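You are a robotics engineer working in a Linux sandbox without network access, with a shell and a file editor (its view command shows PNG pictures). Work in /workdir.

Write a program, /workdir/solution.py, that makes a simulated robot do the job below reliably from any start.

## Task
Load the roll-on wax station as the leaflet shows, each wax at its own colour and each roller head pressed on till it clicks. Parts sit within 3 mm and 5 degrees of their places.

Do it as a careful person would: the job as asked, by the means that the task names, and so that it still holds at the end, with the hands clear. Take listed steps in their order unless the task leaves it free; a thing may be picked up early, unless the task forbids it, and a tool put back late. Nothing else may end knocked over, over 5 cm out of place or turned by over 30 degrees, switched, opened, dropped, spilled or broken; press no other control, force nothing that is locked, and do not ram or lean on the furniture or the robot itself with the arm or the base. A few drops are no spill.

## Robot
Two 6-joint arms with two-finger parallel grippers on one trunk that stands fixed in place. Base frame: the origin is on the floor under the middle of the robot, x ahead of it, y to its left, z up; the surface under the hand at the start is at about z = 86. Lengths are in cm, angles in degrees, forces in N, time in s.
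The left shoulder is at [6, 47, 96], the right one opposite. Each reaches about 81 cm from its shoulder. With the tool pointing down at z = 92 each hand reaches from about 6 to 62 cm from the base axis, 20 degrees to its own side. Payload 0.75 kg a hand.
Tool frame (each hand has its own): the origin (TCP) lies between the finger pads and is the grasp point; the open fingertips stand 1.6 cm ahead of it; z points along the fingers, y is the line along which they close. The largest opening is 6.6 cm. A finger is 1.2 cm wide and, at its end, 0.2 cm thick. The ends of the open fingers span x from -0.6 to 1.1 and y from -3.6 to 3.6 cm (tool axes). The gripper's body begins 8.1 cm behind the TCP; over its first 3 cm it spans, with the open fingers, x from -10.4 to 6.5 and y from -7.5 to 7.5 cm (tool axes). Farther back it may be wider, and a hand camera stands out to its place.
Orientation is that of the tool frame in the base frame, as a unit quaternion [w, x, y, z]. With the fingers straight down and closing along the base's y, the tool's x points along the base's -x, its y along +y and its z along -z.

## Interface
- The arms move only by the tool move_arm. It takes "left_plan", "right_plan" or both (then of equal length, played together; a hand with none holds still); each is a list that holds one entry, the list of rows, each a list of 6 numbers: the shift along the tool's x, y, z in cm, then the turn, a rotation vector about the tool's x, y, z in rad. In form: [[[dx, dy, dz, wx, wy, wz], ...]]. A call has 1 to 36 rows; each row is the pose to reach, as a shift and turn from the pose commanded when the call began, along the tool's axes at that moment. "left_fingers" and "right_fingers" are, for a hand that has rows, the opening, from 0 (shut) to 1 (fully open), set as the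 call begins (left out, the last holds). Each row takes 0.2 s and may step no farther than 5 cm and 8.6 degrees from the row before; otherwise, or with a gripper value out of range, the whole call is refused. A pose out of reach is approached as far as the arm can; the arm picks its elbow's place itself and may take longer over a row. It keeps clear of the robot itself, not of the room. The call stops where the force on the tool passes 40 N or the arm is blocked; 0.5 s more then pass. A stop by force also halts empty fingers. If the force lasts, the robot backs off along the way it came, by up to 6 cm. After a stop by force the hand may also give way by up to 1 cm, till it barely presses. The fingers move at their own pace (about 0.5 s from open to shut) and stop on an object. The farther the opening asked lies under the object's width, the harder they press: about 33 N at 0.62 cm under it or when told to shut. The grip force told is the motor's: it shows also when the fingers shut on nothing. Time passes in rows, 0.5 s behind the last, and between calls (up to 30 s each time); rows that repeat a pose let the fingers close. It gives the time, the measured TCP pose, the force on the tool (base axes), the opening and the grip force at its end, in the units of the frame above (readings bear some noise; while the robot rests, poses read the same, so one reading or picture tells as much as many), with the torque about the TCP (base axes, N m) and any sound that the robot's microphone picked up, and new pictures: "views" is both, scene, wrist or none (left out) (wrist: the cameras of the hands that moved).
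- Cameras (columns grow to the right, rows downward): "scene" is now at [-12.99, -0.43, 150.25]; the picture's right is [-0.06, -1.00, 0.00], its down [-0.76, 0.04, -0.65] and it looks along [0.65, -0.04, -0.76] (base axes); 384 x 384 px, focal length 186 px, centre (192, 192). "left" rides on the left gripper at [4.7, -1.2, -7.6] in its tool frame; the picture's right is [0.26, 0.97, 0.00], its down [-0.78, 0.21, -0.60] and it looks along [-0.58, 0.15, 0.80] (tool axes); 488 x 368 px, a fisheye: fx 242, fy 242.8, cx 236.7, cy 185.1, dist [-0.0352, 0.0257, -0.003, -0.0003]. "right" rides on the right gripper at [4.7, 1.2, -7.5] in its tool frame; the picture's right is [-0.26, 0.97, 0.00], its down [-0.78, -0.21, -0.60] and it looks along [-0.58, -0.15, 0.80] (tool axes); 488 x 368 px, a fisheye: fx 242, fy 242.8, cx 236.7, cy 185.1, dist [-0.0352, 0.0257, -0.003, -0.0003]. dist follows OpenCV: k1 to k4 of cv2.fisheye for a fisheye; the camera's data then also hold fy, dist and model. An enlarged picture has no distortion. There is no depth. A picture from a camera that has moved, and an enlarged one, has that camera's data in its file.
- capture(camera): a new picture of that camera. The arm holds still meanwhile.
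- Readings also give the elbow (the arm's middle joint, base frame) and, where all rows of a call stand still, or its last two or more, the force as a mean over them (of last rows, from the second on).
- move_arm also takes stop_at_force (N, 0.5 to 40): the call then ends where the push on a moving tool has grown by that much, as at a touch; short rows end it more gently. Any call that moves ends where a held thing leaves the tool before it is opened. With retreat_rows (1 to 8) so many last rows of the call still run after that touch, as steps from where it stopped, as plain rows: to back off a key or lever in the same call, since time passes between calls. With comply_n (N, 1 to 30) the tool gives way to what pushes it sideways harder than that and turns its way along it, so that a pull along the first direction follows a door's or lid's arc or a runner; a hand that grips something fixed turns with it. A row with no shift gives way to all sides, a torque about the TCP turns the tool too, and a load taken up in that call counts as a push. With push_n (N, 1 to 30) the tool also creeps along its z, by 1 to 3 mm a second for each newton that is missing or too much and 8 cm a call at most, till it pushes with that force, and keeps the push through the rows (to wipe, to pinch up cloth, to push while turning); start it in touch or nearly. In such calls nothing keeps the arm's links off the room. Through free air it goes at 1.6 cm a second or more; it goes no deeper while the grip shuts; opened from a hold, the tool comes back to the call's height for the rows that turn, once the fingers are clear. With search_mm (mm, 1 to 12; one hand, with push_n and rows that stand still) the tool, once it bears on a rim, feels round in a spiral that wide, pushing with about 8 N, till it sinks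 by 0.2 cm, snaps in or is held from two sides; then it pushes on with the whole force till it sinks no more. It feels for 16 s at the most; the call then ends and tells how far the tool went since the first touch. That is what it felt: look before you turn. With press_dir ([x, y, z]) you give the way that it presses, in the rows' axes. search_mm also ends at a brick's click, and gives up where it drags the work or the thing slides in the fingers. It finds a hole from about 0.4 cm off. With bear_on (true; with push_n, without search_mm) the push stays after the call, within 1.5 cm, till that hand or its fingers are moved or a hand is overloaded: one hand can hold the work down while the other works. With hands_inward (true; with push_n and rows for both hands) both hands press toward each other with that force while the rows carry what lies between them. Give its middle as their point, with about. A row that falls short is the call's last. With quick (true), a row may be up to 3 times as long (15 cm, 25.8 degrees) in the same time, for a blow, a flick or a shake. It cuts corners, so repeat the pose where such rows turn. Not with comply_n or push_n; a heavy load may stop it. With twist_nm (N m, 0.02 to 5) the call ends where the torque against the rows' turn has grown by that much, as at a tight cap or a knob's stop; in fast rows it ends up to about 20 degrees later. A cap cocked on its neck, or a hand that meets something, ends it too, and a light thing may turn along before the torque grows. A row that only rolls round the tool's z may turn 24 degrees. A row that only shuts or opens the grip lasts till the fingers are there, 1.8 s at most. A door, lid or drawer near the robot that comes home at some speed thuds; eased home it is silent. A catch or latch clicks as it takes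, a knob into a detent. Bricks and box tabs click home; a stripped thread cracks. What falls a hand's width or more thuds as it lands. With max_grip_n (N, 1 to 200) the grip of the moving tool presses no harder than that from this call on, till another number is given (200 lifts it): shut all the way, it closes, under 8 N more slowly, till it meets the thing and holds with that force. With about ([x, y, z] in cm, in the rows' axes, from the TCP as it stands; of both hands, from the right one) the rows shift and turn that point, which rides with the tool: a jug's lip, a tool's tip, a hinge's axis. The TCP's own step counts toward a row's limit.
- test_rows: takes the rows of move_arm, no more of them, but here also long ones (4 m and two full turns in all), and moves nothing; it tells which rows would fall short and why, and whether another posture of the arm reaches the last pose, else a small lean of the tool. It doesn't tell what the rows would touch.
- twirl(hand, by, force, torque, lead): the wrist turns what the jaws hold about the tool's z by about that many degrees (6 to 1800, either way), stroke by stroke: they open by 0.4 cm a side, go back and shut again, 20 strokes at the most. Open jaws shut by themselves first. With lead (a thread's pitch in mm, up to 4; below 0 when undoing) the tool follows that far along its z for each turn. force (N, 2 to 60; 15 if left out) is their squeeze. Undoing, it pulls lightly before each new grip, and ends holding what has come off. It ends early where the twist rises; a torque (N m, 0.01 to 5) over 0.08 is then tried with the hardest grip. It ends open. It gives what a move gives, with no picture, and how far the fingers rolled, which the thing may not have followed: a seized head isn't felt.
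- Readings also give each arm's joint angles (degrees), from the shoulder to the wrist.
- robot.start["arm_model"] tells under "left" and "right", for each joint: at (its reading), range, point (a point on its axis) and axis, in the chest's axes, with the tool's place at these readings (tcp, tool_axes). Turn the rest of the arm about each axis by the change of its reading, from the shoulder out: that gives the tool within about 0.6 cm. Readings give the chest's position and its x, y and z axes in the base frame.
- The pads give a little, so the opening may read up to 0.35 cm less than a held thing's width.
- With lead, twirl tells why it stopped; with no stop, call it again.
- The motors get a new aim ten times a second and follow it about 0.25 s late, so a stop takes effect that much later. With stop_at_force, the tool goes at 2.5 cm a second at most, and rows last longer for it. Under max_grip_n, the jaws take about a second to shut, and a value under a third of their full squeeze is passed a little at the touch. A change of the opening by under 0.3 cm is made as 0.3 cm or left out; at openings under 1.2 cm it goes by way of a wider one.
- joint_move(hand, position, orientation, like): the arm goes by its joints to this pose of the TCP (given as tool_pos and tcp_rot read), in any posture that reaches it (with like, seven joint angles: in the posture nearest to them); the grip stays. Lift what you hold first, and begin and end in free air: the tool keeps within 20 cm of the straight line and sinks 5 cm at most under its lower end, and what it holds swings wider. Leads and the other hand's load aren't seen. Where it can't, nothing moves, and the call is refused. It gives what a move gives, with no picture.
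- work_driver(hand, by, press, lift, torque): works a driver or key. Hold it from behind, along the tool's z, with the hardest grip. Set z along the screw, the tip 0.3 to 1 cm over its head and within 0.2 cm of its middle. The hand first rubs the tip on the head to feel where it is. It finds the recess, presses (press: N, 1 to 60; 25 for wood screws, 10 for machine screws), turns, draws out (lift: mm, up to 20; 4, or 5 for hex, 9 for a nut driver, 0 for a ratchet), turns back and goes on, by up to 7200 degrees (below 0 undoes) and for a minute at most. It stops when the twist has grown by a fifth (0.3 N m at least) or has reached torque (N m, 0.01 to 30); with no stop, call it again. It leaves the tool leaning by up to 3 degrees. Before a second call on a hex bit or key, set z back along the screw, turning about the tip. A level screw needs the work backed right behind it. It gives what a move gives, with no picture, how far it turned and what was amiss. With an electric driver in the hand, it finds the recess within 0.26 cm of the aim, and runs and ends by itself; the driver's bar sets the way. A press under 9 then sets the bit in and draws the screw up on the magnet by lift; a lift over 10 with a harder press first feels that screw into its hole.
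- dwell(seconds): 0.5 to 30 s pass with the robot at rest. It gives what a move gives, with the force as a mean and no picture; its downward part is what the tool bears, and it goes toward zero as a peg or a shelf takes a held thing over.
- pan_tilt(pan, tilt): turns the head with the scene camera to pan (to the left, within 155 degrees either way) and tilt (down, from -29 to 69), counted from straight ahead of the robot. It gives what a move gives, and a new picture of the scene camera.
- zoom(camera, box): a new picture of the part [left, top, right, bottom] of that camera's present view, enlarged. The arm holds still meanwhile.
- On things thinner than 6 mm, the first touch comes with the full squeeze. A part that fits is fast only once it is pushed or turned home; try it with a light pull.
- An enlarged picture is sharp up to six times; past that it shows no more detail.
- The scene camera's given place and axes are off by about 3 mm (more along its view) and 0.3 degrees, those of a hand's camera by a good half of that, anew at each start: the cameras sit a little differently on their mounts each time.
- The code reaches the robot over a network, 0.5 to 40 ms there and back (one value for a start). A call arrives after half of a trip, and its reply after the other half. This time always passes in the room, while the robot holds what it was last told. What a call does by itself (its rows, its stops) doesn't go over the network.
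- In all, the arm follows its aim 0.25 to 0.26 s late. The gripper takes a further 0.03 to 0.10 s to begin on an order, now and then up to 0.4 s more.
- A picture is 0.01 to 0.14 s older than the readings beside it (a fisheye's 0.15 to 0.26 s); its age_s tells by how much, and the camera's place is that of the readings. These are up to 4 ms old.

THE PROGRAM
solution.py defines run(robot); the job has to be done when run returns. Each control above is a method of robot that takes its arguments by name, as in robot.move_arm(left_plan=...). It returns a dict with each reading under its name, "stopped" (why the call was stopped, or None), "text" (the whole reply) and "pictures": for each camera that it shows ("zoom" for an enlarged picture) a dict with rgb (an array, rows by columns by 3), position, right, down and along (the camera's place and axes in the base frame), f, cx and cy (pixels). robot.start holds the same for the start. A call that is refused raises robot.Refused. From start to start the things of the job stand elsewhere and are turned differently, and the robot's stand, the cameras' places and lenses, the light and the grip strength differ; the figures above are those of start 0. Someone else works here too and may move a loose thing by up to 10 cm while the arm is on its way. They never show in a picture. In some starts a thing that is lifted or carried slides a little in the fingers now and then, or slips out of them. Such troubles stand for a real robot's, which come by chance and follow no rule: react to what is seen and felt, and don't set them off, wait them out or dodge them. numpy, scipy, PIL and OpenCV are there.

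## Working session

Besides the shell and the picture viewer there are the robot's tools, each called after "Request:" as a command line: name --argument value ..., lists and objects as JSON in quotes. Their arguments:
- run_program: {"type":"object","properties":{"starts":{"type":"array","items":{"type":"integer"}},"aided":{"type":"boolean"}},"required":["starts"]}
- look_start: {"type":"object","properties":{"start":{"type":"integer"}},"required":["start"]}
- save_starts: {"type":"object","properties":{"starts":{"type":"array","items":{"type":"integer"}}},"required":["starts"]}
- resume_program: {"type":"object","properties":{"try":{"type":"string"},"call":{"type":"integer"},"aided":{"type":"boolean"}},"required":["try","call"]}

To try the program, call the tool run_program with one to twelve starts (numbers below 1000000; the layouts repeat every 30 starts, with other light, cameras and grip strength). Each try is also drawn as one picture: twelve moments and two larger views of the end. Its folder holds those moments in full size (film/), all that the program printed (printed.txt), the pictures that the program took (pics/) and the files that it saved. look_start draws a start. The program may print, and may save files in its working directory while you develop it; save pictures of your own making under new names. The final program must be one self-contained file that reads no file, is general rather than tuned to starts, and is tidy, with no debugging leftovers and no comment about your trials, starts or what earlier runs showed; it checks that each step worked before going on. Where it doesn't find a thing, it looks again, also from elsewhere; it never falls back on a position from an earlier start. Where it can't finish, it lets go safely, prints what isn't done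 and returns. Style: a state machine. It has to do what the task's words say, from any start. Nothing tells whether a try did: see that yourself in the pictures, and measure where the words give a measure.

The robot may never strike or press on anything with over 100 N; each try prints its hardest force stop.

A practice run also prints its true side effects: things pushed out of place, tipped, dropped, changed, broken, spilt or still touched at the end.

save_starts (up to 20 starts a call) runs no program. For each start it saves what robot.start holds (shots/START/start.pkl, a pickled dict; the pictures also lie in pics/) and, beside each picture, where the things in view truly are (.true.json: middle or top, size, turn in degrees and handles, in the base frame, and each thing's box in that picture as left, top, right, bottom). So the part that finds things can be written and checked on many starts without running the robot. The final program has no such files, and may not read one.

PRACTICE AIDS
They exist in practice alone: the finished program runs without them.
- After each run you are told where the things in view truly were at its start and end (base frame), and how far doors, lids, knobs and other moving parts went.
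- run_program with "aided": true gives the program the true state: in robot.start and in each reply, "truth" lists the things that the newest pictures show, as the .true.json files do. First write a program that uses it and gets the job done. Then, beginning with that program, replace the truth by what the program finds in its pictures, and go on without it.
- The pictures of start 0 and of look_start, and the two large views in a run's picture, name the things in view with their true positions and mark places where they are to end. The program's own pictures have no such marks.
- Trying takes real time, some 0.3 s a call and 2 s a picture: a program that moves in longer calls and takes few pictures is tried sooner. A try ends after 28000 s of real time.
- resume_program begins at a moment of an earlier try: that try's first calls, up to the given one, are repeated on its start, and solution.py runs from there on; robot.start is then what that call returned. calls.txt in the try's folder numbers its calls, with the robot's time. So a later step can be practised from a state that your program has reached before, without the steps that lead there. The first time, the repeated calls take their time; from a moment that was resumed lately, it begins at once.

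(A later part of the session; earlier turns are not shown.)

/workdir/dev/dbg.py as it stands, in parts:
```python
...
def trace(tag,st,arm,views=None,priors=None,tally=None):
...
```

Request:
run_program --starts '[0,1,2,4,5,6,7,8,9,10,11,12]'

```text
start 0: the program ran to its end; ended at 1015 s after 976 calls; force stops 0; side effects: none; picture: runs/015_start0/film.png
truly, at the start (base frame, cm): wax heater dock middle [42.2, 14.7, 87.7], turned -88.0 degrees; cartridge heater middle [48.4, -6.8, 91.3], turned -90.0 degrees; honey wax refill middle [36.0, -27.0, 92.0], turned 43.0 degrees; dust cover middle [36.2, -38.5, 87.7], turned 42.0 degrees; cartridge heater middle [48.4, -16.6, 91.3], turned -90.0 degrees; rose wax refill middle [42.1, -3.2, 92.0], turned 22.0 degrees; dust cover middle [42.5, -36.2, 87.7], turned -90.0 degrees; cartridge heater middle [48.5, -26.4, 91.3], turned -90.0 degrees; azulene wax refill middle [41.9, -16.6, 92.0], turned -90.0 degrees; dust cover middle [48.7, -36.2, 87.7], turned -90.0 degrees; yellow roller head middle [36.2, -14.3, 87.5], turned 47.0 degrees; pink roller head middle [37.2, -21.2, 87.5], turned 30.0 degrees; blue roller head middle [35.8, -6.8, 87.8], turned -90.0 degrees; wax station leaflet middle [43.5, 57.0, 99.3], turned -84.0 degrees; waxing parts tray middle [42.4, -21.5, 86.4], turned -90.0 degrees; mask bowl middle [65.0, 49.0, 89.1], turned 90.0 degrees
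truly, at the end (base frame, cm): wax heater dock middle [48.6, 16.1, 87.7], turned -90.0 degrees; cartridge heater middle [49.7, 8.0, 92.3], turned -90.0 degrees; honey wax refill middle [36.0, -27.0, 92.0], turned 43.0 degrees; dust cover middle [36.2, -38.5, 87.7], turned 42.0 degrees; cartridge heater middle [48.4, -16.6, 91.3], turned -90.0 degrees; rose wax refill middle [42.1, -3.2, 92.0], turned 22.0 degrees; dust cover middle [42.5, -36.2, 87.7], turned -90.0 degrees; cartridge heater middle [48.5, -26.4, 91.3], turned -90.0 degrees; azulene wax refill middle [41.9, -16.6, 92.0], turned -90.0 degrees; dust cover middle [48.7, -36.2, 87.7], turned -90.0 degrees; yellow roller head middle [36.2, -14.3, 87.5], turned 47.0 degrees; pink roller head middle [37.2, -21.2, 87.5], turned 30.0 degrees; blue roller head middle [35.8, -6.8, 87.8], turned -90.0 degrees; wax station leaflet middle [43.5, 57.0, 99.3], turned -84.0 degrees; waxing parts tray middle [42.4, -21.5, 86.4], turned -90.0 degrees
truly, parts that move: palettes drawer slides from 0 (shut) to 308 (open) mm: 0 at the start, 0 to 0 on the way, 0 at the end; bench scale tare button slides from 0 (shut) to 2 (open) mm: -0 at the start, -0 to -0 on the way, -0 at the end
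Not done: honey heater, honey refill, honey head, honey cover, rose heater, rose refill, rose head, rose cover, azulene heater, azulene refill, azulene head, azulene cover
real 1742 s, moves 70, troubles 0

start 1: the program ran to its end; ended at 927 s after 524 calls; force stops 0; side effects: none; picture: runs/015_start1/film.png
truly, at the start (base frame, cm): wax heater dock middle [42.1, 28.5, 87.7], turned -101.0 degrees; cartridge heater middle [46.0, 8.4, 91.3], turned -115.0 degrees; honey wax refill middle [39.0, -12.5, 92.0], turned -92.0 degrees; dust cover middle [32.9, -22.1, 87.7], turned -92.0 degrees; cartridge heater middle [45.9, -2.9, 91.3], turned -92.0 degrees; rose wax refill middle [39.7, 7.1, 92.0], turned -92.0 degrees; dust cover middle [39.2, -19.5, 87.7], turned 168.0 degrees; cartridge heater middle [45.5, -12.7, 91.3], turned -92.0 degrees; azulene wax refill middle [39.2, -5.0, 92.0], turned -141.0 degrees; dust cover middle [43.0, -24.7, 87.7], turned -7.0 degrees; yellow roller head middle [33.3, -2.5, 87.8], turned -92.0 degrees; pink roller head middle [32.9, -12.2, 87.8], turned -92.0 degrees; blue roller head middle [33.6, 7.3, 87.8], turned -92.0 degrees; waxing parts tray middle [39.7, -7.6, 86.4], turned -92.0 degrees; practice pad middle [59.5, 10.0, 87.1], turned -90.0 degrees; open clay mask tub middle [58.0, 32.0, 87.5], turned -90.0 degrees
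truly, at the end (base frame, cm): wax heater dock middle [42.1, 28.5, 87.7], turned -101.0 degrees; cartridge heater middle [41.7, 20.4, 92.3], turned -101.0 degrees; honey wax refill middle [44.5, 36.2, 94.6], turned 79.0 degrees; dust cover middle [43.1, 28.1, 101.2], turned -101.0 degrees; cartridge heater middle [43.1, 28.2, 92.3], turned 79.0 degrees; rose wax refill middle [43.1, 28.2, 94.6], turned -100.0 degrees; dust cover middle [41.7, 20.3, 101.2], turned -99.0 degrees; cartridge heater middle [44.5, 36.2, 92.3], turned 79.0 degrees; azulene wax refill middle [41.7, 20.4, 94.6], turned -101.0 degrees; dust cover middle [44.5, 36.2, 101.1], turned 80.0 degrees; yellow roller head middle [44.5, 36.2, 100.8], turned 79.0 degrees; pink roller head middle [43.2, 28.2, 100.8], turned -101.0 degrees; blue roller head middle [41.7, 20.4, 100.8], turned -100.0 degrees; wax station leaflet middle [38.7, 72.7, 99.3], turned -92.0 degrees
truly, parts that move: palettes drawer slides from 0 (shut) to 308 (open) mm: 0 at the start, 0 to 0 on the way, 0 at the end; bench scale tare button slides from 0 (shut) to 2 (open) mm: -0 at the start, -0 to -0 on the way, -0 at the end; sachets drawer slides from 0 (shut) to 308 (open) mm: 0 at the start, 0 to 0 on the way, 0 at the end; ampoules drawer slides from 0 (shut) to 308 (open) mm: 0 at the start, 0 to 0 on the way, 0 at the end
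ENTER: the left arm stopped: stopped in row 6 (left hand): the held thing left the tool; the commanded pose is now the measured one
PICK: missed the rose head
The wax station is loaded.
real 1588 s, moves 20, troubles 2

start 2: the program ran to its end; ended at 1054 s after 993 calls; force stops 0; side effects: none; picture: runs/015_start2/film.png
truly, at the start (base frame, cm): wax heater dock middle [46.5, 26.3, 87.7], turned -85.0 degrees; cartridge heater middle [48.8, 3.0, 91.3], turned -87.0 degrees; honey wax refill middle [43.5, -16.9, 92.0], turned -87.0 degrees; dust cover middle [38.1, -29.7, 87.7], turned -16.0 degrees; cartridge heater middle [49.4, -6.7, 91.3], turned -87.0 degrees; rose wax refill middle [42.3, 2.6, 92.0], turned -87.0 degrees; dust cover middle [44.6, -26.7, 87.7], turned -87.0 degrees; cartridge heater middle [50.0, -16.5, 91.3], turned -87.0 degrees; azulene wax refill middle [42.9, -7.1, 92.0], turned -87.0 degrees; dust cover middle [50.8, -26.3, 87.7], turned -87.0 degrees; yellow roller head middle [36.8, -7.5, 87.8], turned -87.0 degrees; pink roller head middle [37.6, -15.8, 87.5], turned 86.0 degrees; blue roller head middle [37.3, 5.3, 87.5], turned 26.0 degrees; waxing parts tray middle [43.7, -12.0, 86.4], turned -87.0 degrees; practice pad middle [64.5, 5.0, 87.1], turned -90.0 degrees; palettes drawer middle [50.4, -6.0, 74.2], slid to 0.0 (shut 0.0, open 30.8)
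truly, at the end (base frame, cm): wax heater dock middle [46.6, 26.2, 87.7], turned -84.0 degrees; cartridge heater middle [48.3, 18.4, 92.3], turned -84.0 degrees; honey wax refill middle [43.5, -16.9, 92.0], turned -87.0 degrees; dust cover middle [38.1, -29.7, 87.7], turned -16.0 degrees; cartridge heater middle [49.4, -6.7, 91.3], turned -87.0 degrees; rose wax refill middle [42.3, 2.6, 92.0], turned -87.0 degrees; dust cover middle [44.6, -26.7, 87.7], turned -87.0 degrees; cartridge heater middle [50.0, -16.5, 91.3], turned -87.0 degrees; azulene wax refill middle [42.9, -7.1, 92.0], turned -87.0 degrees; dust cover middle [50.8, -26.3, 87.7], turned -87.0 degrees; yellow roller head middle [36.8, -7.5, 87.8], turned -87.0 degrees; pink roller head middle [37.6, -15.8, 87.5], turned 86.0 degrees; blue roller head middle [37.3, 5.3, 87.5], turned 26.0 degrees; wax station leaflet middle [45.0, 65.5, 99.3], turned -87.0 degrees; waxing parts tray middle [43.7, -12.0, 86.4], turned -87.0 degrees
truly, parts that move: palettes drawer slides from 0 (shut) to 308 (open) mm: 0 at the start, 0 to 0 on the way, 0 at the end; bench scale tare button slides from 0 (shut) to 2 (open) mm: -0 at the start, -0 to -0 on the way, -0 at the end
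Not done: honey heater, honey refill, honey head, honey cover, rose heater, rose refill, rose head, rose cover, azulene heater, azulene refill, azulene head, azulene cover
real 1797 s, moves 70, troubles 0

start 4: the program ran to its end; ended at 1614 s after 1346 calls; force stops 0; side effects: none; picture: runs/015_start4/film.png
truly, at the start (base frame, cm): wax heater dock middle [32.0, 24.7, 87.7], turned 89.0 degrees; cartridge heater middle [39.0, 1.0, 91.3], turned -91.0 degrees; honey wax refill middle [32.2, -18.4, 92.0], turned -91.0 degrees; dust cover middle [26.3, -28.1, 87.7], turned -91.0 degrees; cartridge heater middle [38.9, -7.3, 91.3], turned 150.0 degrees; rose wax refill middle [32.5, 1.2, 92.0], turned -91.0 degrees; dust cover middle [32.5, -28.2, 87.7], turned -91.0 degrees; cartridge heater middle [38.7, -18.5, 91.3], turned -91.0 degrees; azulene wax refill middle [32.4, -8.6, 92.0], turned -91.0 degrees; dust cover middle [38.7, -28.4, 87.7], turned -91.0 degrees; yellow roller head middle [26.3, -6.3, 87.5], turned 175.0 degrees; pink roller head middle [27.1, -16.2, 87.5], turned 171.0 degrees; blue roller head middle [26.1, 3.3, 87.5], turned 41.0 degrees; waxing parts tray middle [32.8, -13.5, 86.4], turned -91.0 degrees; practice pad middle [54.5, -16.0, 87.1], turned -90.0 degrees; facial sponge middle [52.0, -35.0, 87.2]
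truly, at the end (base frame, cm): wax heater dock middle [32.0, 24.7, 87.7], turned 89.0 degrees; cartridge heater middle [30.8, 16.7, 92.3], turned -91.0 degrees; honey wax refill middle [30.8, 16.7, 94.6], turned -91.0 degrees; dust cover middle [23.0, 24.4, 87.3], turned -90.0 degrees; cartridge heater middle [31.1, 32.7, 92.3], turned -91.0 degrees; rose wax refill middle [31.0, 24.7, 94.6], turned -91.0 degrees; dust cover middle [32.5, -28.2, 87.7], turned -91.0 degrees; cartridge heater middle [31.0, 24.7, 92.3], turned -91.0 degrees; azulene wax refill middle [31.1, 32.6, 94.6], turned 88.0 degrees; dust cover middle [38.7, -28.4, 87.7], turned -91.0 degrees; yellow roller head middle [30.8, 16.7, 100.8], turned 89.0 degrees; pink roller head middle [31.0, 24.7, 100.8], turned 89.0 degrees; blue roller head middle [26.1, 3.3, 87.5], turned 41.0 degrees; wax station leaflet middle [35.0, 61.1, 99.3], turned -96.0 degrees; waxing parts tray middle [32.8, -13.5, 86.4], turned -91.0 degrees; facial sponge middle [52.0, -35.0, 87.2]
truly, parts that move: palettes drawer slides from 0 (shut) to 308 (open) mm: 0 at the start, 0 to 0 on the way, 0 at the end; sachets drawer slides from 0 (shut) to 308 (open) mm: 0 at the start, 0 to 0 on the way, 0 at the end; bench scale tare button slides from 0 (shut) to 2 (open) mm: -0 at the start, -0 to -0 on the way, -0 at the end; lash cases drawer slides from 0 (shut) to 308 (open) mm: 0 at the start, 0 to 0 on the way, 0 at the end; ampoules drawer slides from 0 (shut) to 308 (open) mm: 0 at the start, 0 to 0 on the way, 0 at the end; spare jars drawer slides from 0 (shut) to 308 (open) mm: 0 at the start, 0 to 0 on the way, 0 at the end
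Not done: honey cover, rose cover, azulene head, azulene cover
real 2468 s, moves 70, troubles 0

start 5: the program ran to its end; ended at 1213 s after 732 calls; force stops 0; side effects: none; picture: runs/015_start5/film.png
truly, at the start (base frame, cm): wax heater dock middle [32.9, 20.7, 87.7], turned -108.0 degrees; cartridge heater middle [38.8, -5.1, 91.3], turned -91.0 degrees; honey wax refill middle [31.8, -24.6, 92.0], turned -91.0 degrees; dust cover middle [25.9, -34.2, 87.7], turned -91.0 degrees; cartridge heater middle [38.5, -14.9, 91.3], turned -91.0 degrees; rose wax refill middle [32.6, -3.2, 92.0], turned 76.0 degrees; dust cover middle [32.1, -34.4, 87.7], turned -91.0 degrees; cartridge heater middle [38.3, -24.7, 91.3], turned -91.0 degrees; azulene wax refill middle [32.0, -14.8, 92.0], turned -91.0 degrees; dust cover middle [38.3, -34.5, 87.7], turned -91.0 degrees; yellow roller head middle [26.3, -17.4, 87.5], turned 54.0 degrees; pink roller head middle [25.7, -24.4, 87.8], turned -91.0 degrees; blue roller head middle [26.7, -1.6, 87.5], turned 165.0 degrees; waxing parts tray middle [32.4, -19.7, 86.4], turned -91.0 degrees; practice pad middle [54.5, 0.0, 87.1], turned -90.0 degrees; open clay mask tub middle [53.0, 22.0, 87.5], turned -90.0 degrees
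truly, at the end (base frame, cm): wax heater dock middle [32.9, 20.7, 87.7], turned -108.0 degrees; cartridge heater middle [31.3, 12.8, 92.3], turned -108.0 degrees; honey wax refill middle [36.3, 28.0, 94.6], turned 72.0 degrees; dust cover middle [31.3, 12.9, 101.1], turned -110.0 degrees; cartridge heater middle [33.8, 20.3, 92.3], turned -108.0 degrees; rose wax refill middle [33.8, 20.3, 94.6], turned 71.0 degrees; dust cover middle [36.3, 27.9, 101.2], turned 71.0 degrees; cartridge heater middle [36.3, 27.9, 92.3], turned 72.0 degrees; azulene wax refill middle [31.3, 12.8, 94.6], turned -108.0 degrees; dust cover middle [33.8, 20.3, 101.2], turned -108.0 degrees; yellow roller head middle [36.3, 28.0, 100.8], turned 71.0 degrees; pink roller head middle [33.8, 20.3, 100.8], turned -108.0 degrees; blue roller head middle [31.3, 12.8, 100.8], turned 71.0 degrees; wax station leaflet middle [34.6, 59.8, 99.3], turned -95.0 degrees; waxing parts tray middle [32.4, -19.7, 86.4], turned -91.0 degrees; facial sponge middle [52.0, -40.0, 87.2]
truly, parts that move: palettes drawer slides from 0 (shut) to 308 (open) mm: 0 at the start, 0 to 0 on the way, 0 at the end; sachets drawer slides from 0 (shut) to 308 (open) mm: 0 at the start, 0 to 0 on the way, 0 at the end; bench scale tare button slides from 0 (shut) to 2 (open) mm: -0 at the start, -0 to -0 on the way, -0 at the end; ampoules drawer slides from 0 (shut) to 308 (open) mm: 0 at the start, 0 to 0 on the way, 0 at the end
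PICK: the cover isn't where it was
The wax station is loaded.
real 2003 s, moves 29, troubles 1

start 6: the program ran to its end; ended at 975 s after 954 calls; force stops 0; side effects: none; picture: runs/015_start6/film.png
truly, at the start (base frame, cm): wax heater dock middle [41.8, 34.5, 87.7], turned -75.0 degrees; cartridge heater middle [45.9, 8.9, 91.3], turned -93.0 degrees; honey wax refill middle [38.7, -13.2, 92.0], turned -57.0 degrees; dust cover middle [32.0, -19.7, 87.7], turned -93.0 degrees; cartridge heater middle [45.3, -0.9, 91.3], turned -93.0 degrees; rose wax refill middle [39.3, 7.9, 92.0], turned 177.0 degrees; dust cover middle [38.2, -20.1, 87.7], turned -93.0 degrees; cartridge heater middle [44.7, -10.7, 91.3], turned -93.0 degrees; azulene wax refill middle [38.6, -2.1, 92.0], turned -55.0 degrees; dust cover middle [43.8, -21.9, 87.7], turned -90.0 degrees; yellow roller head middle [31.3, -2.8, 87.6], turned -61.0 degrees; pink roller head middle [32.5, -12.8, 87.5], turned 64.0 degrees; blue roller head middle [33.3, 9.6, 87.8], turned -93.0 degrees; waxing parts tray middle [39.0, -5.4, 86.4], turned -93.0 degrees; practice pad middle [59.5, 15.0, 87.1], turned -90.0 degrees; practice pad middle [59.5, -6.0, 87.1], turned -90.0 degrees
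truly, at the end (base frame, cm): wax heater dock middle [41.8, 34.5, 87.7], turned -75.0 degrees; cartridge heater middle [44.9, 27.0, 92.3], turned -75.0 degrees; honey wax refill middle [38.7, -13.2, 92.0], turned -57.0 degrees; dust cover middle [32.0, -19.7, 87.7], turned -93.0 degrees; cartridge heater middle [45.3, -0.9, 91.3], turned -93.0 degrees; rose wax refill middle [39.3, 7.9, 92.0], turned 177.0 degrees; dust cover middle [38.2, -20.1, 87.7], turned -93.0 degrees; cartridge heater middle [44.7, -10.7, 91.3], turned -93.0 degrees; azulene wax refill middle [38.6, -2.1, 92.0], turned -55.0 degrees; dust cover middle [43.8, -21.9, 87.7], turned -90.0 degrees; yellow roller head middle [31.3, -2.8, 87.6], turned -61.0 degrees; pink roller head middle [32.5, -12.8, 87.5], turned 64.0 degrees; blue roller head middle [33.3, 9.6, 87.8], turned -93.0 degrees
truly, parts that move: palettes drawer slides from 0 (shut) to 308 (open) mm: 0 at the start, 0 to 0 on the way, 0 at the end; bench scale tare button slides from 0 (shut) to 2 (open) mm: -0 at the start, -0 to -0 on the way, -0 at the end
Not done: honey heater, honey refill, honey head, honey cover, rose heater, rose refill, rose head, rose cover, azulene heater, azulene refill, azulene head, azulene cover
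real 1752 s, moves 70, troubles 0

start 7: the program ran to its end; ended at 1388 s after 846 calls; force stops 1, the hardest at 43 N; side effects: none; picture: runs/015_start7/film.png
truly, at the start (base frame, cm): wax heater dock middle [45.8, 19.5, 87.7], turned -80.0 degrees; cartridge heater middle [51.2, -2.4, 91.3], turned -91.0 degrees; honey wax refill middle [44.4, -21.8, 92.0], turned -91.0 degrees; dust cover middle [38.5, -31.5, 87.7], turned -91.0 degrees; cartridge heater middle [51.1, -12.2, 91.3], turned -91.0 degrees; rose wax refill middle [43.5, -6.4, 92.0], turned 14.0 degrees; dust cover middle [44.7, -31.7, 87.7], turned -91.0 degrees; cartridge heater middle [50.9, -22.0, 91.3], turned -91.0 degrees; azulene wax refill middle [44.6, -12.0, 92.0], turned -91.0 degrees; dust cover middle [50.9, -31.8, 87.7], turned -91.0 degrees; yellow roller head middle [38.5, -11.9, 87.8], turned -91.0 degrees; pink roller head middle [38.3, -21.7, 87.8], turned -91.0 degrees; blue roller head middle [43.7, -1.3, 87.5], turned 166.0 degrees; waxing parts tray middle [45.0, -17.0, 86.4], turned -91.0 degrees; practice pad middle [64.5, -21.0, 87.1], turned -90.0 degrees; facial sponge middle [62.0, -40.0, 87.2]
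truly, at the end (base frame, cm): wax heater dock middle [45.9, 19.4, 87.7], turned -80.0 degrees; cartridge heater middle [45.4, 27.5, 92.3], turned 101.0 degrees; honey wax refill middle [45.2, 35.2, 88.8], turned -105.0 degrees; dust cover middle [38.5, -31.5, 87.7], turned -91.0 degrees; cartridge heater middle [48.3, 11.8, 92.3], turned -79.0 degrees; rose wax refill middle [46.8, 19.5, 94.6], turned -80.0 degrees; dust cover middle [44.7, -31.7, 87.7], turned -91.0 degrees; cartridge heater middle [46.8, 19.6, 92.3], turned -80.0 degrees; azulene wax refill middle [48.4, 11.7, 94.6], turned -80.0 degrees; dust cover middle [50.9, -31.8, 87.7], turned -91.0 degrees; yellow roller head middle [45.4, 27.5, 90.4], turned 102.0 degrees; pink roller head middle [46.8, 19.5, 100.8], turned -81.0 degrees; blue roller head middle [48.4, 11.7, 100.8], turned 101.0 degrees; wax station leaflet middle [46.6, 55.9, 99.3], turned -89.0 degrees; waxing parts tray middle [45.0, -17.0, 86.4], turned -91.0 degrees
truly, parts that move: bench scale tare button slides from 0 (shut) to 2 (open) mm: -0 at the start, -0 to -0 on the way, -0 at the end; sachets drawer slides from 0 (shut) to 308 (open) mm: 0 at the start, 0 to 0 on the way, 0 at the end; palettes drawer slides from 0 (shut) to 308 (open) mm: 0 at the start, 0 to 0 on the way, 0 at the end
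PRESS: the azulene head doesn't click home
PRESS: row 1 steps farther than a row can; nothing moved
ENTER: the left arm stopped: stopped in row 6 (left hand): the force on the tool passed its limit at 43 N (the readings are from after the stop); the commanded pose is now the measured one
ENTER: the honey head has shifted in the fingers
PRESS: the honey head doesn't click home
Not done: honey head, honey cover, rose cover, azulene cover
real 2280 s, moves 26, troubles 5

start 8: the program ran to its end; ended at 966 s after 944 calls; force stops 0; side effects: none; picture: runs/015_start8/film.png
truly, at the start (base frame, cm): wax heater dock middle [33.8, 35.2, 87.7], turned 108.0 degrees; cartridge heater middle [39.6, 10.6, 91.3], turned -93.0 degrees; honey wax refill middle [33.3, -11.2, 92.0], turned -67.0 degrees; dust cover middle [26.0, -18.2, 87.7], turned -93.0 degrees; cartridge heater middle [39.1, 0.8, 91.3], turned -93.0 degrees; rose wax refill middle [33.1, 10.9, 92.0], turned -93.0 degrees; dust cover middle [32.2, -18.5, 87.7], turned -93.0 degrees; cartridge heater middle [38.6, -9.0, 91.3], turned -93.0 degrees; azulene wax refill middle [32.6, 1.1, 92.0], turned -93.0 degrees; dust cover middle [40.0, -21.3, 87.7], turned 76.0 degrees; yellow roller head middle [25.4, 0.5, 87.6], turned -137.0 degrees; pink roller head middle [26.1, -8.4, 87.8], turned -93.0 degrees; blue roller head middle [27.0, 11.2, 87.8], turned -93.0 degrees; waxing parts tray middle [32.9, -3.8, 86.4], turned -93.0 degrees; practice pad middle [54.5, 15.0, 87.1], turned -90.0 degrees; open clay mask tub middle [53.0, 37.0, 87.5], turned -90.0 degrees
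truly, at the end (base frame, cm): wax heater dock middle [33.8, 35.2, 87.7], turned 108.0 degrees; cartridge heater middle [35.3, 27.2, 92.3], turned -72.0 degrees; honey wax refill middle [33.3, -11.2, 92.0], turned -67.0 degrees; dust cover middle [26.0, -18.2, 87.7], turned -93.0 degrees; cartridge heater middle [39.1, 0.8, 91.3], turned -93.0 degrees; rose wax refill middle [33.1, 10.9, 92.0], turned -93.0 degrees; dust cover middle [32.2, -18.5, 87.7], turned -93.0 degrees; cartridge heater middle [38.6, -9.0, 91.3], turned -93.0 degrees; azulene wax refill middle [32.6, 1.1, 92.0], turned -93.0 degrees; dust cover middle [40.0, -21.3, 87.7], turned 76.0 degrees; yellow roller head middle [25.4, 0.5, 87.6], turned -137.0 degrees; pink roller head middle [26.1, -8.4, 87.8], turned -93.0 degrees; blue roller head middle [27.0, 11.2, 87.8], turned -93.0 degrees; open clay mask tub middle [53.0, 37.0, 87.5], turned -90.0 degrees; wax station leaflet middle [33.9, 73.6, 99.3], turned -84.0 degrees; facial sponge middle [52.0, -25.0, 87.2]
truly, parts that move: palettes drawer slides from 0 (shut) to 308 (open) mm: 0 at the start, 0 to 0 on the way, 0 at the end; bench scale tare button slides from 0 (shut) to 2 (open) mm: -0 at the start, -0 to -0 on the way, -0 at the end; sachets drawer slides from 0 (shut) to 308 (open) mm: 0 at the start, 0 to 0 on the way, 0 at the end
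Not done: honey heater, honey refill, honey head, honey cover, rose heater, rose refill, rose head, rose cover, azulene heater, azulene refill, azulene head, azulene cover
real 1717 s, moves 70, troubles 0

start 9: the program ran to its end; ended at 1009 s after 451 calls; force stops 0; side effects: none; picture: runs/015_start9/film.png
truly, at the start (base frame, cm): wax heater dock middle [35.8, 24.7, 87.7], turned -99.0 degrees; cartridge heater middle [40.2, 0.3, 91.3], turned -89.0 degrees; honey wax refill middle [34.0, -19.4, 92.0], turned -89.0 degrees; dust cover middle [28.5, -29.3, 87.7], turned -89.0 degrees; cartridge heater middle [38.7, -9.4, 91.3], turned -76.0 degrees; rose wax refill middle [35.0, 0.8, 92.0], turned -117.0 degrees; dust cover middle [34.8, -31.2, 87.7], turned 146.0 degrees; cartridge heater middle [40.5, -19.3, 91.3], turned -89.0 degrees; azulene wax refill middle [33.9, -9.7, 92.0], turned -89.0 degrees; dust cover middle [40.9, -29.1, 87.7], turned -89.0 degrees; yellow roller head middle [28.8, -12.2, 87.5], turned -36.0 degrees; pink roller head middle [28.4, -18.7, 87.5], turned 100.0 degrees; blue roller head middle [27.6, 0.0, 87.8], turned -89.0 degrees; waxing parts tray middle [34.4, -14.5, 86.4], turned -89.0 degrees; facial sponge middle [52.0, -35.0, 87.2]; practice pad middle [54.5, -16.0, 87.1], turned -90.0 degrees
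truly, at the end (base frame, cm): wax heater dock middle [35.8, 24.7, 87.7], turned -99.0 degrees; cartridge heater middle [35.5, 16.6, 92.3], turned -99.0 degrees; honey wax refill middle [38.2, 32.3, 94.6], turned 81.0 degrees; dust cover middle [28.5, -29.3, 87.7], turned -89.0 degrees; cartridge heater middle [36.8, 24.5, 92.3], turned -100.0 degrees; rose wax refill middle [36.8, 24.5, 94.6], turned -100.0 degrees; dust cover middle [34.8, -31.2, 87.7], turned 146.0 degrees; cartridge heater middle [38.1, 32.4, 92.3], turned -99.0 degrees; azulene wax refill middle [35.6, 16.6, 94.6], turned -100.0 degrees; dust cover middle [40.9, -29.1, 87.7], turned -89.0 degrees; yellow roller head middle [28.8, -12.2, 87.5], turned -36.0 degrees; pink roller head middle [28.4, -18.6, 87.5], turned 100.0 degrees; blue roller head middle [27.6, 0.0, 87.8], turned -89.0 degrees; wax station leaflet middle [32.6, 66.3, 99.3], turned -90.0 degrees; waxing parts tray middle [34.4, -14.5, 86.4], turned -89.0 degrees; facial sponge middle [52.0, -35.0, 87.2]
truly, parts that move: palettes drawer slides from 0 (shut) to 308 (open) mm: 0 at the start, 0 to 0 on the way, 0 at the end; bench scale tare button slides from 0 (shut) to 2 (open) mm: -0 at the start, -0 to -0 on the way, -0 at the end; sachets drawer slides from 0 (shut) to 308 (open) mm: 0 at the start, 0 to 0 on the way, 0 at the end
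Not done: honey head, honey cover, rose head, rose cover, azulene refill, azulene head, azulene cover
real 1652 s, moves 15, troubles 0

start 10: the program ran to its end; ended at 934 s after 531 calls; force stops 0; side effects: none; picture: runs/015_start10/film.png
truly, at the start (base frame, cm): wax heater dock middle [45.9, 31.9, 87.7], turned -92.0 degrees; cartridge heater middle [48.9, 9.5, 91.3], turned -86.0 degrees; honey wax refill middle [43.0, -8.7, 92.0], turned 21.0 degrees; dust cover middle [38.7, -20.6, 87.7], turned -86.0 degrees; cartridge heater middle [49.5, -0.2, 91.3], turned -86.0 degrees; rose wax refill middle [42.4, 6.2, 92.0], turned 46.0 degrees; dust cover middle [44.7, -22.7, 87.7], turned 3.0 degrees; cartridge heater middle [50.2, -10.0, 91.3], turned -86.0 degrees; azulene wax refill middle [43.0, -0.7, 92.0], turned -86.0 degrees; dust cover middle [44.3, -16.4, 87.7], turned -51.0 degrees; yellow roller head middle [36.9, -1.1, 87.8], turned -86.0 degrees; pink roller head middle [37.6, -10.9, 87.8], turned -86.0 degrees; blue roller head middle [36.3, 8.7, 87.8], turned -86.0 degrees; waxing parts tray middle [43.9, -5.5, 86.4], turned -86.0 degrees; practice pad middle [64.5, 10.0, 87.1], turned -90.0 degrees; open clay mask tub middle [63.0, 32.0, 87.5], turned -90.0 degrees
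truly, at the end (base frame, cm): wax heater dock middle [45.9, 31.9, 87.7], turned -92.0 degrees; cartridge heater middle [46.7, 23.8, 92.3], turned -92.0 degrees; honey wax refill middle [47.2, 39.9, 94.6], turned 89.0 degrees; dust cover middle [47.0, 31.9, 101.2], turned 89.0 degrees; cartridge heater middle [47.0, 31.8, 92.3], turned 88.0 degrees; rose wax refill middle [47.0, 31.9, 94.6], turned 88.0 degrees; dust cover middle [47.2, 39.9, 101.1], turned -91.0 degrees; cartridge heater middle [47.2, 39.9, 92.3], turned 88.0 degrees; azulene wax refill middle [46.7, 23.8, 94.6], turned -92.0 degrees; dust cover middle [46.8, 23.7, 101.2], turned 89.0 degrees; yellow roller head middle [47.2, 39.9, 100.8], turned 88.0 degrees; pink roller head middle [47.0, 31.9, 100.8], turned -91.0 degrees; blue roller head middle [46.7, 23.8, 100.8], turned -91.0 degrees
truly, parts that move: palettes drawer slides from 0 (shut) to 308 (open) mm: 0 at the start, 0 to 0 on the way, 0 at the end; bench scale tare button slides from 0 (shut) to 2 (open) mm: -0 at the start, -0 to -0 on the way, -0 at the end; sachets drawer slides from 0 (shut) to 308 (open) mm: 0 at the start, 0 to 0 on the way, 0 at the end; lash cases drawer slides from 0 (shut) to 308 (open) mm: 0 at the start, 0 to 0 on the way, 0 at the end
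The wax station is loaded.
real 1638 s, moves 19, troubles 0

start 11: the program ran to its end; ended at 1022 s after 566 calls; force stops 0; side effects: none; picture: runs/015_start11/film.png
truly, at the start (base frame, cm): wax heater dock middle [36.0, 21.4, 87.7], turned 69.0 degrees; cartridge heater middle [39.9, -1.4, 91.3], turned -91.0 degrees; honey wax refill middle [26.7, -16.3, 92.0], turned -39.0 degrees; dust cover middle [27.1, -30.6, 87.7], turned -91.0 degrees; cartridge heater middle [39.7, -11.2, 91.3], turned -91.0 degrees; rose wax refill middle [33.4, -1.3, 92.0], turned -91.0 degrees; dust cover middle [33.3, -30.7, 87.7], turned -91.0 degrees; cartridge heater middle [38.3, -23.1, 91.3], turned 89.0 degrees; azulene wax refill middle [33.2, -11.1, 92.0], turned -91.0 degrees; dust cover middle [39.5, -30.8, 87.7], turned -91.0 degrees; yellow roller head middle [28.2, -8.8, 87.5], turned 149.0 degrees; pink roller head middle [28.0, -24.6, 87.5], turned 4.0 degrees; blue roller head middle [27.3, -1.2, 87.8], turned -91.0 degrees; facial sponge middle [52.0, -40.0, 87.2]; waxing parts tray middle [33.6, -16.0, 86.4], turned -91.0 degrees; practice pad middle [54.5, -21.0, 87.1], turned -90.0 degrees
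truly, at the end (base frame, cm): wax heater dock middle [36.0, 21.4, 87.7], turned 69.0 degrees; cartridge heater middle [32.2, 14.2, 92.3], turned -111.0 degrees; honey wax refill middle [32.2, 14.2, 94.6], turned -110.0 degrees; dust cover middle [32.2, 14.1, 101.2], turned -110.0 degrees; cartridge heater middle [35.0, 21.8, 92.3], turned -111.0 degrees; rose wax refill middle [35.0, 21.7, 94.6], turned -110.0 degrees; dust cover middle [35.0, 21.8, 101.2], turned -110.0 degrees; cartridge heater middle [37.9, 29.3, 92.3], turned -111.0 degrees; azulene wax refill middle [37.8, 29.3, 94.6], turned 70.0 degrees; dust cover middle [37.8, 29.4, 101.1], turned 69.0 degrees; yellow roller head middle [32.2, 14.2, 100.8], turned 70.0 degrees; pink roller head middle [35.0, 21.7, 100.8], turned 69.0 degrees; blue roller head middle [37.8, 29.3, 100.8], turned 70.0 degrees; wax station leaflet middle [38.0, 59.4, 99.3], turned -90.0 degrees; waxing parts tray middle [33.6, -16.0, 86.4], turned -91.0 degrees; facial sponge middle [52.0, -40.0, 87.2]
truly, parts that move: palettes drawer slides from 0 (shut) to 308 (open) mm: 0 at the start, 0 to 0 on the way, 0 at the end; sachets drawer slides from 0 (shut) to 308 (open) mm: 0 at the start, 0 to 0 on the way, 0 at the end; bench scale tare button slides from 0 (shut) to 2 (open) mm: -0 at the start, -0 to -0 on the way, -0 at the end; lash cases drawer slides from 0 (shut) to 308 (open) mm: 0 at the start, 0 to 0 on the way, 0 at the end
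The wax station is loaded.
real 1779 s, moves 21, troubles 0

start 12: the program ran to its end; ended at 886 s after 927 calls; force stops 0; side effects: none; picture: runs/015_start12/film.png
truly, at the start (base frame, cm): wax heater dock middle [37.2, 31.4, 87.7], turned 111.0 degrees; cartridge heater middle [44.9, 8.9, 91.3], turned -92.0 degrees; honey wax refill middle [36.0, -13.5, 92.0], turned 124.0 degrees; dust cover middle [31.5, -20.0, 87.7], turned -92.0 degrees; cartridge heater middle [44.5, -0.9, 91.3], turned -92.0 degrees; rose wax refill middle [38.4, 9.1, 92.0], turned -92.0 degrees; dust cover middle [37.7, -20.3, 87.7], turned -92.0 degrees; cartridge heater middle [44.1, -10.7, 91.3], turned -92.0 degrees; azulene wax refill middle [38.0, -0.7, 92.0], turned -92.0 degrees; dust cover middle [43.9, -20.5, 87.7], turned -92.0 degrees; yellow roller head middle [31.2, -2.2, 87.5], turned 179.0 degrees; pink roller head middle [30.1, -10.4, 87.5], turned 93.0 degrees; blue roller head middle [32.3, 9.4, 87.8], turned -92.0 degrees; waxing parts tray middle [38.3, -5.6, 86.4], turned -92.0 degrees; practice pad middle [59.5, -11.0, 87.1], turned -90.0 degrees; palettes drawer middle [45.4, -1.0, 74.2], slid to 0.0 (shut 0.0, open 30.8)
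truly, at the end (base frame, cm): wax heater dock middle [37.2, 31.4, 87.7], turned 111.0 degrees; cartridge heater middle [39.2, 23.6, 92.3], turned -69.0 degrees; honey wax refill middle [36.0, -13.5, 92.0], turned 124.0 degrees; dust cover middle [31.5, -20.0, 87.7], turned -92.0 degrees; cartridge heater middle [44.5, -0.9, 91.3], turned -92.0 degrees; rose wax refill middle [38.4, 9.1, 92.0], turned -92.0 degrees; dust cover middle [37.7, -20.3, 87.7], turned -92.0 degrees; cartridge heater middle [44.1, -10.7, 91.3], turned -92.0 degrees; azulene wax refill middle [38.0, -0.7, 92.0], turned -92.0 degrees; dust cover middle [43.9, -20.5, 87.7], turned -92.0 degrees; yellow roller head middle [31.2, -2.2, 87.5], turned 179.0 degrees; pink roller head middle [30.1, -10.4, 87.5], turned 93.0 degrees; blue roller head middle [32.3, 9.4, 87.8], turned -92.0 degrees; wax station leaflet middle [39.5, 69.7, 99.3], turned -91.0 degrees
truly, parts that move: palettes drawer slides from 0 (shut) to 308 (open) mm: 0 at the start, 0 to 0 on the way, 0 at the end; bench scale tare button slides from 0 (shut) to 2 (open) mm: -0 at the start, -0 to -0 on the way, -0 at the end; sachets drawer slides from 0 (shut) to 308 (open) mm: 0 at the start, 0 to 0 on the way, 0 at the end
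Not done: honey heater, honey refill, honey head, honey cover, rose heater, rose refill, rose head, rose cover, azulene heater, azulene refill, azulene head, azulene cover
real 1607 s, moves 70, troubles 0
```

```bash
cd /workdir; cat > tv.sh <<'E'
#!/bin/sh
# usage: tv.sh RUN from to   (compact trace)
grep -v -E "^[0-9]+ (PICK|ENTER|LOWER|RELEASE|SET_DOWN)$" runs/$1/trace.txt | sed -E 's/ BELIED.*//; s/mis \[[^]]*\] all [0-9/+]* //; s/ real [0-9]+//; s/  +/ /g' | grep -v "check#.*True $" | cut -c1-${4:-220} | sed -n "$2,$3p"
E
chmod +x tv.sh; for s in 6 8; do echo == $s; ./tv.sh 015_start$s 7 24; done; for s in 2 12; do echo == $s; ./tv.sh 015_start$s 8 21 | grep -E "MOVE|heater \[" ; done
```

```text
== 6
117 down#5 right [-.7 1.2 -1.8 1 1 -1.2] 856/1054
129 down#6 left [1.4 .6 -1.5 -2.4 .1 .6] 1082/1281
129 find#7 ('heater', 'refill', 'head', 'cover') missing []
129 MOVE heater [46.51 8.86 91.3] left final [45.61 27.02 87.42] tilt 40 w 3.7 cost 2.6 call 22
164 look#8 l | heater [.02 -.05 0][-.1 -.2 -0] 140/143+166/179 | tool [-.05 -.29 .42][.4 .5 -0] 49/90+66/90
178 look#9 l | dock [0 -0 0][-0 -0 .1] 66/72+379/405 | tool [.15 .05 .18][.1 .4 -.2] 16/36+6/24 | hold [-.05 .02 .06][-0 -.2 .1] 163/168+137/161
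180 look#10 l | dock [.01 -.01 0][-0 -0 -0] 59/67+353/388 | tool [0 .02 -.03][-0 -0 .1] 5/36+23/24 | hold [.01 -0 -.01][-.1 -.1 -.1] 150/152+147/160
183 go [.03 -.01 -.43 -0 .03 -.32] F [.7 1.1 4] w 3.63
184 go [.06 -.06 -1.3 .02 .02 -.27] F [1.6 .1 4.2] w 3.63
185 go [.12 -.07 -2 -.06 -.04 -.13] F [.7 1 5.1] w 3.63
188 look#11 l | heater [-.04 -.06 .02][-.4 -.1 -0] 150/155+141/152 | tool [-.02 -.06 -0][-0 0 -.1] 49/92+54/85
188 MOVE heater [45.95 27.15 92.09] left final [45.6 27.02 87.42] tilt 20 w 3.7 cost 0.1 call 46
192 look#13 l | heater [-.11 .36 .23][.5 .4 -.7] 148/155+166/180 | tool [.01 .04 -.02][.1 -.1 .2] 46/91+49/54
197 go [.11 -.01 -1.98 -.05 -.51 .19] F [9.5 -2.3 5.5] w 3.63
201 look#14 l | heater [-.03 -.03 -0][-.2 -.1 0] 150/156+144/154 | tool [.01 .01 -.02][0 -0 .1] 46/91+50/54
201 MOVE heater [45.88 27.1 92.15] left final [45.6 27.01 87.42] tilt 20 w 3.7 cost 0.1 call 59
203 look#16 l | heater [-.07 .31 .17][.6 .2 -.3] 144/155+159/171 | tool [-.01 .01 .02][-0 -0 0] 46/91+54/54
209 go [-.02 -.04 -1.98 -.04 .06 .17] F [-4.6 1.8 3.4] w 3.63
== 8
74 MOVE heater [39.52 10.95 91.3] left final [35.24 27.66 87.42] tilt 20 w 3.7 cost 1.6 call 16
108 look#5 l | heater [0 -.05 -.01][-.1 -0 -.2] 184/185+163/173 | tool [0 .04 -.01][0 .1 .3] 47/90+61/61
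110 look#6 l | heater [0 -.01 .01][-.1 -0 -0] 184/185+128/138 | tool [-0 .01 -.01][-0 .1 -0] 41/90+62/62
118 look#7 l | dock [.01 -.01 -0][-0 -.1 .1] 107/118+297/324 | tool [-.06 .15 -.12][.2 .1 -.2] 2/31+22/22 | hold [-.03 .03 -.02][.1 -.1 .2] 153/165+120/148
121 look#8 l | dock [-0 -0 -0][-0 -.1 -0] 112/120+257/296 | tool [-.01 -.04 .01][-0 .1 0] 3/31+23/23 | hold [0 -0 -.01][-0 0 -.2] 157/166+126/147
124 go [.01 .03 -.46 -.03 .05 .08] F [1 .2 3.3] w 3.63
125 go [-.05 .02 -1.34 -.02 .05 -.06] F [.7 -.5 5] w 3.63
126 go [.05 -.03 -1.98 -.19 -.09 .17] F [-1.9 1.2 8.4] w 3.63
130 look#9 l | heater [-.02 -.04 -.01][.2 .1 .3] 153/160+131/152 | tool [.03 .01 .01][.2 -.3 0] 35/91+57/57
130 MOVE heater [35.7 27.87 91.9] left final [35.23 27.66 87.39] tilt 20 w 3.7 cost 0.1 call 42
133 look#11 l | heater [-.09 .47 .41][.4 0 .2] 148/160+151/167 | tool [-.01 .01 -.02][0 .2 -.1] 42/91+57/57
138 go [.08 .02 -1.97 .04 -.03 .39] F [9 -3.4 3.6] w 3.63
142 look#12 l | heater [-.02 -.03 -.01][.4 .1 0] 153/160+136/152 | tool [.03 .02 .05][.1 -.2 -0] 32/90+57/57
142 MOVE heater [35.68 27.88 91.88] left final [35.23 27.66 87.39] tilt 20 w 3.7 cost 0.1 call 55
145 look#14 l | heater [-.09 .49 .43][.4 0 .2] 148/160+152/168 | tool [-.04 -.03 -.04][-.1 .2 0] 42/91+57/57
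151 go [.07 .02 -1.94 -.24 -.16 .09] F [8.9 -2.6 3] w 3.63
154 look#15 l | heater [-.01 -.01 0][.3 .1 0] 154/160+138/153 | tool [0 .01 .01][-.1 -.1 0] 32/90+57/57
154 MOVE heater [35.64 27.86 91.91] left final [35.23 27.66 87.39] tilt 20 w 3.7 cost 0.1 call 69
== 2
112 look#5 l | heater [-.02 -.01 .01][-.1 .1 -.2] 127/131+176/190 | tool [.01 .09 .04][.1 -.1 0] 58/87+60/60
114 look#6 l | heater [.01 -.01 .01][-.2 -.1 .2] 158/163+123/130 | tool [-.03 -.04 .04][-.1 .1 .1] 52/95+58/63
137 look#9 l | heater [-.01 -.04 .03][-.2 -.1 -0] 150/155+135/148 | tool [.04 0 .02][.2 .2 -.1] 53/94+18/87
137 MOVE heater [48.47 18.21 92.17] left final [48.24 18.15 87.42] tilt 30 w 3.7 cost 0.4 call 45
140 look#11 l | heater [-.08 .27 .17][.4 .3 -.4] 151/155+167/185 | tool [0 -.04 -.09][-.2 -.1 -.1] 51/88+38/69
150 look#12 l | heater [-.02 -.06 .03][-.4 -0 -.2] 156/160+131/146 | tool [-.07 -0 .02][-.1 -0 .1] 46/88+56/72
150 MOVE heater [48.47 18.2 92.21] left final [48.23 18.15 87.42] tilt 30 w 3.7 cost 0.4 call 59
153 look#14 l | heater [-.07 .26 .12][.6 .2 -.4] 150/158+161/179 | tool [.04 .01 -.02][.1 0 -0] 47/88+37/71
== 12
109 look#5 l | heater [-0 -.05 -.01][-.2 0 -.2] 184/185+153/169 | tool [-.01 -.06 -.02][-.2 .1 .3] 41/89+55/55
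111 look#6 l | heater [0 -.01 -0][-.1 0 -0] 185/185+122/133 | tool [-.03 .05 .04][-.1 -0 -0] 57/90+56/56
132 look#9 l | heater [.01 .02 -.03][.2 0 .1] 141/142+113/117 | tool [0 -0 -.02][0 -0 -0] 43/90+19/19
132 MOVE heater [39.18 23.42 91.95] left final [38.79 23.21 87.4] tilt 20 w 3.7 cost 0.1 call 42
135 look#11 l | heater [-.04 .46 .34][.6 .1 .1] 155/160+115/123 | tool [-.02 -.02 -.03][0 -.1 0] 45/90+44/45
143 look#12 l | heater [-.04 -.02 -.04][.4 .1 .3] 140/141+105/111 | tool [.03 .02 .11][-0 -.1 -0] 39/90+45/45
143 MOVE heater [39.2 23.36 91.96] left final [38.78 23.22 87.4] tilt 20 w 3.7 cost 0.1 call 55
146 look#14 l | heater [-.04 .44 .31][.7 .1 0] 141/142+121/124 | tool [-.01 0 -.04][-0 .1 -0] 46/90+17/17
```

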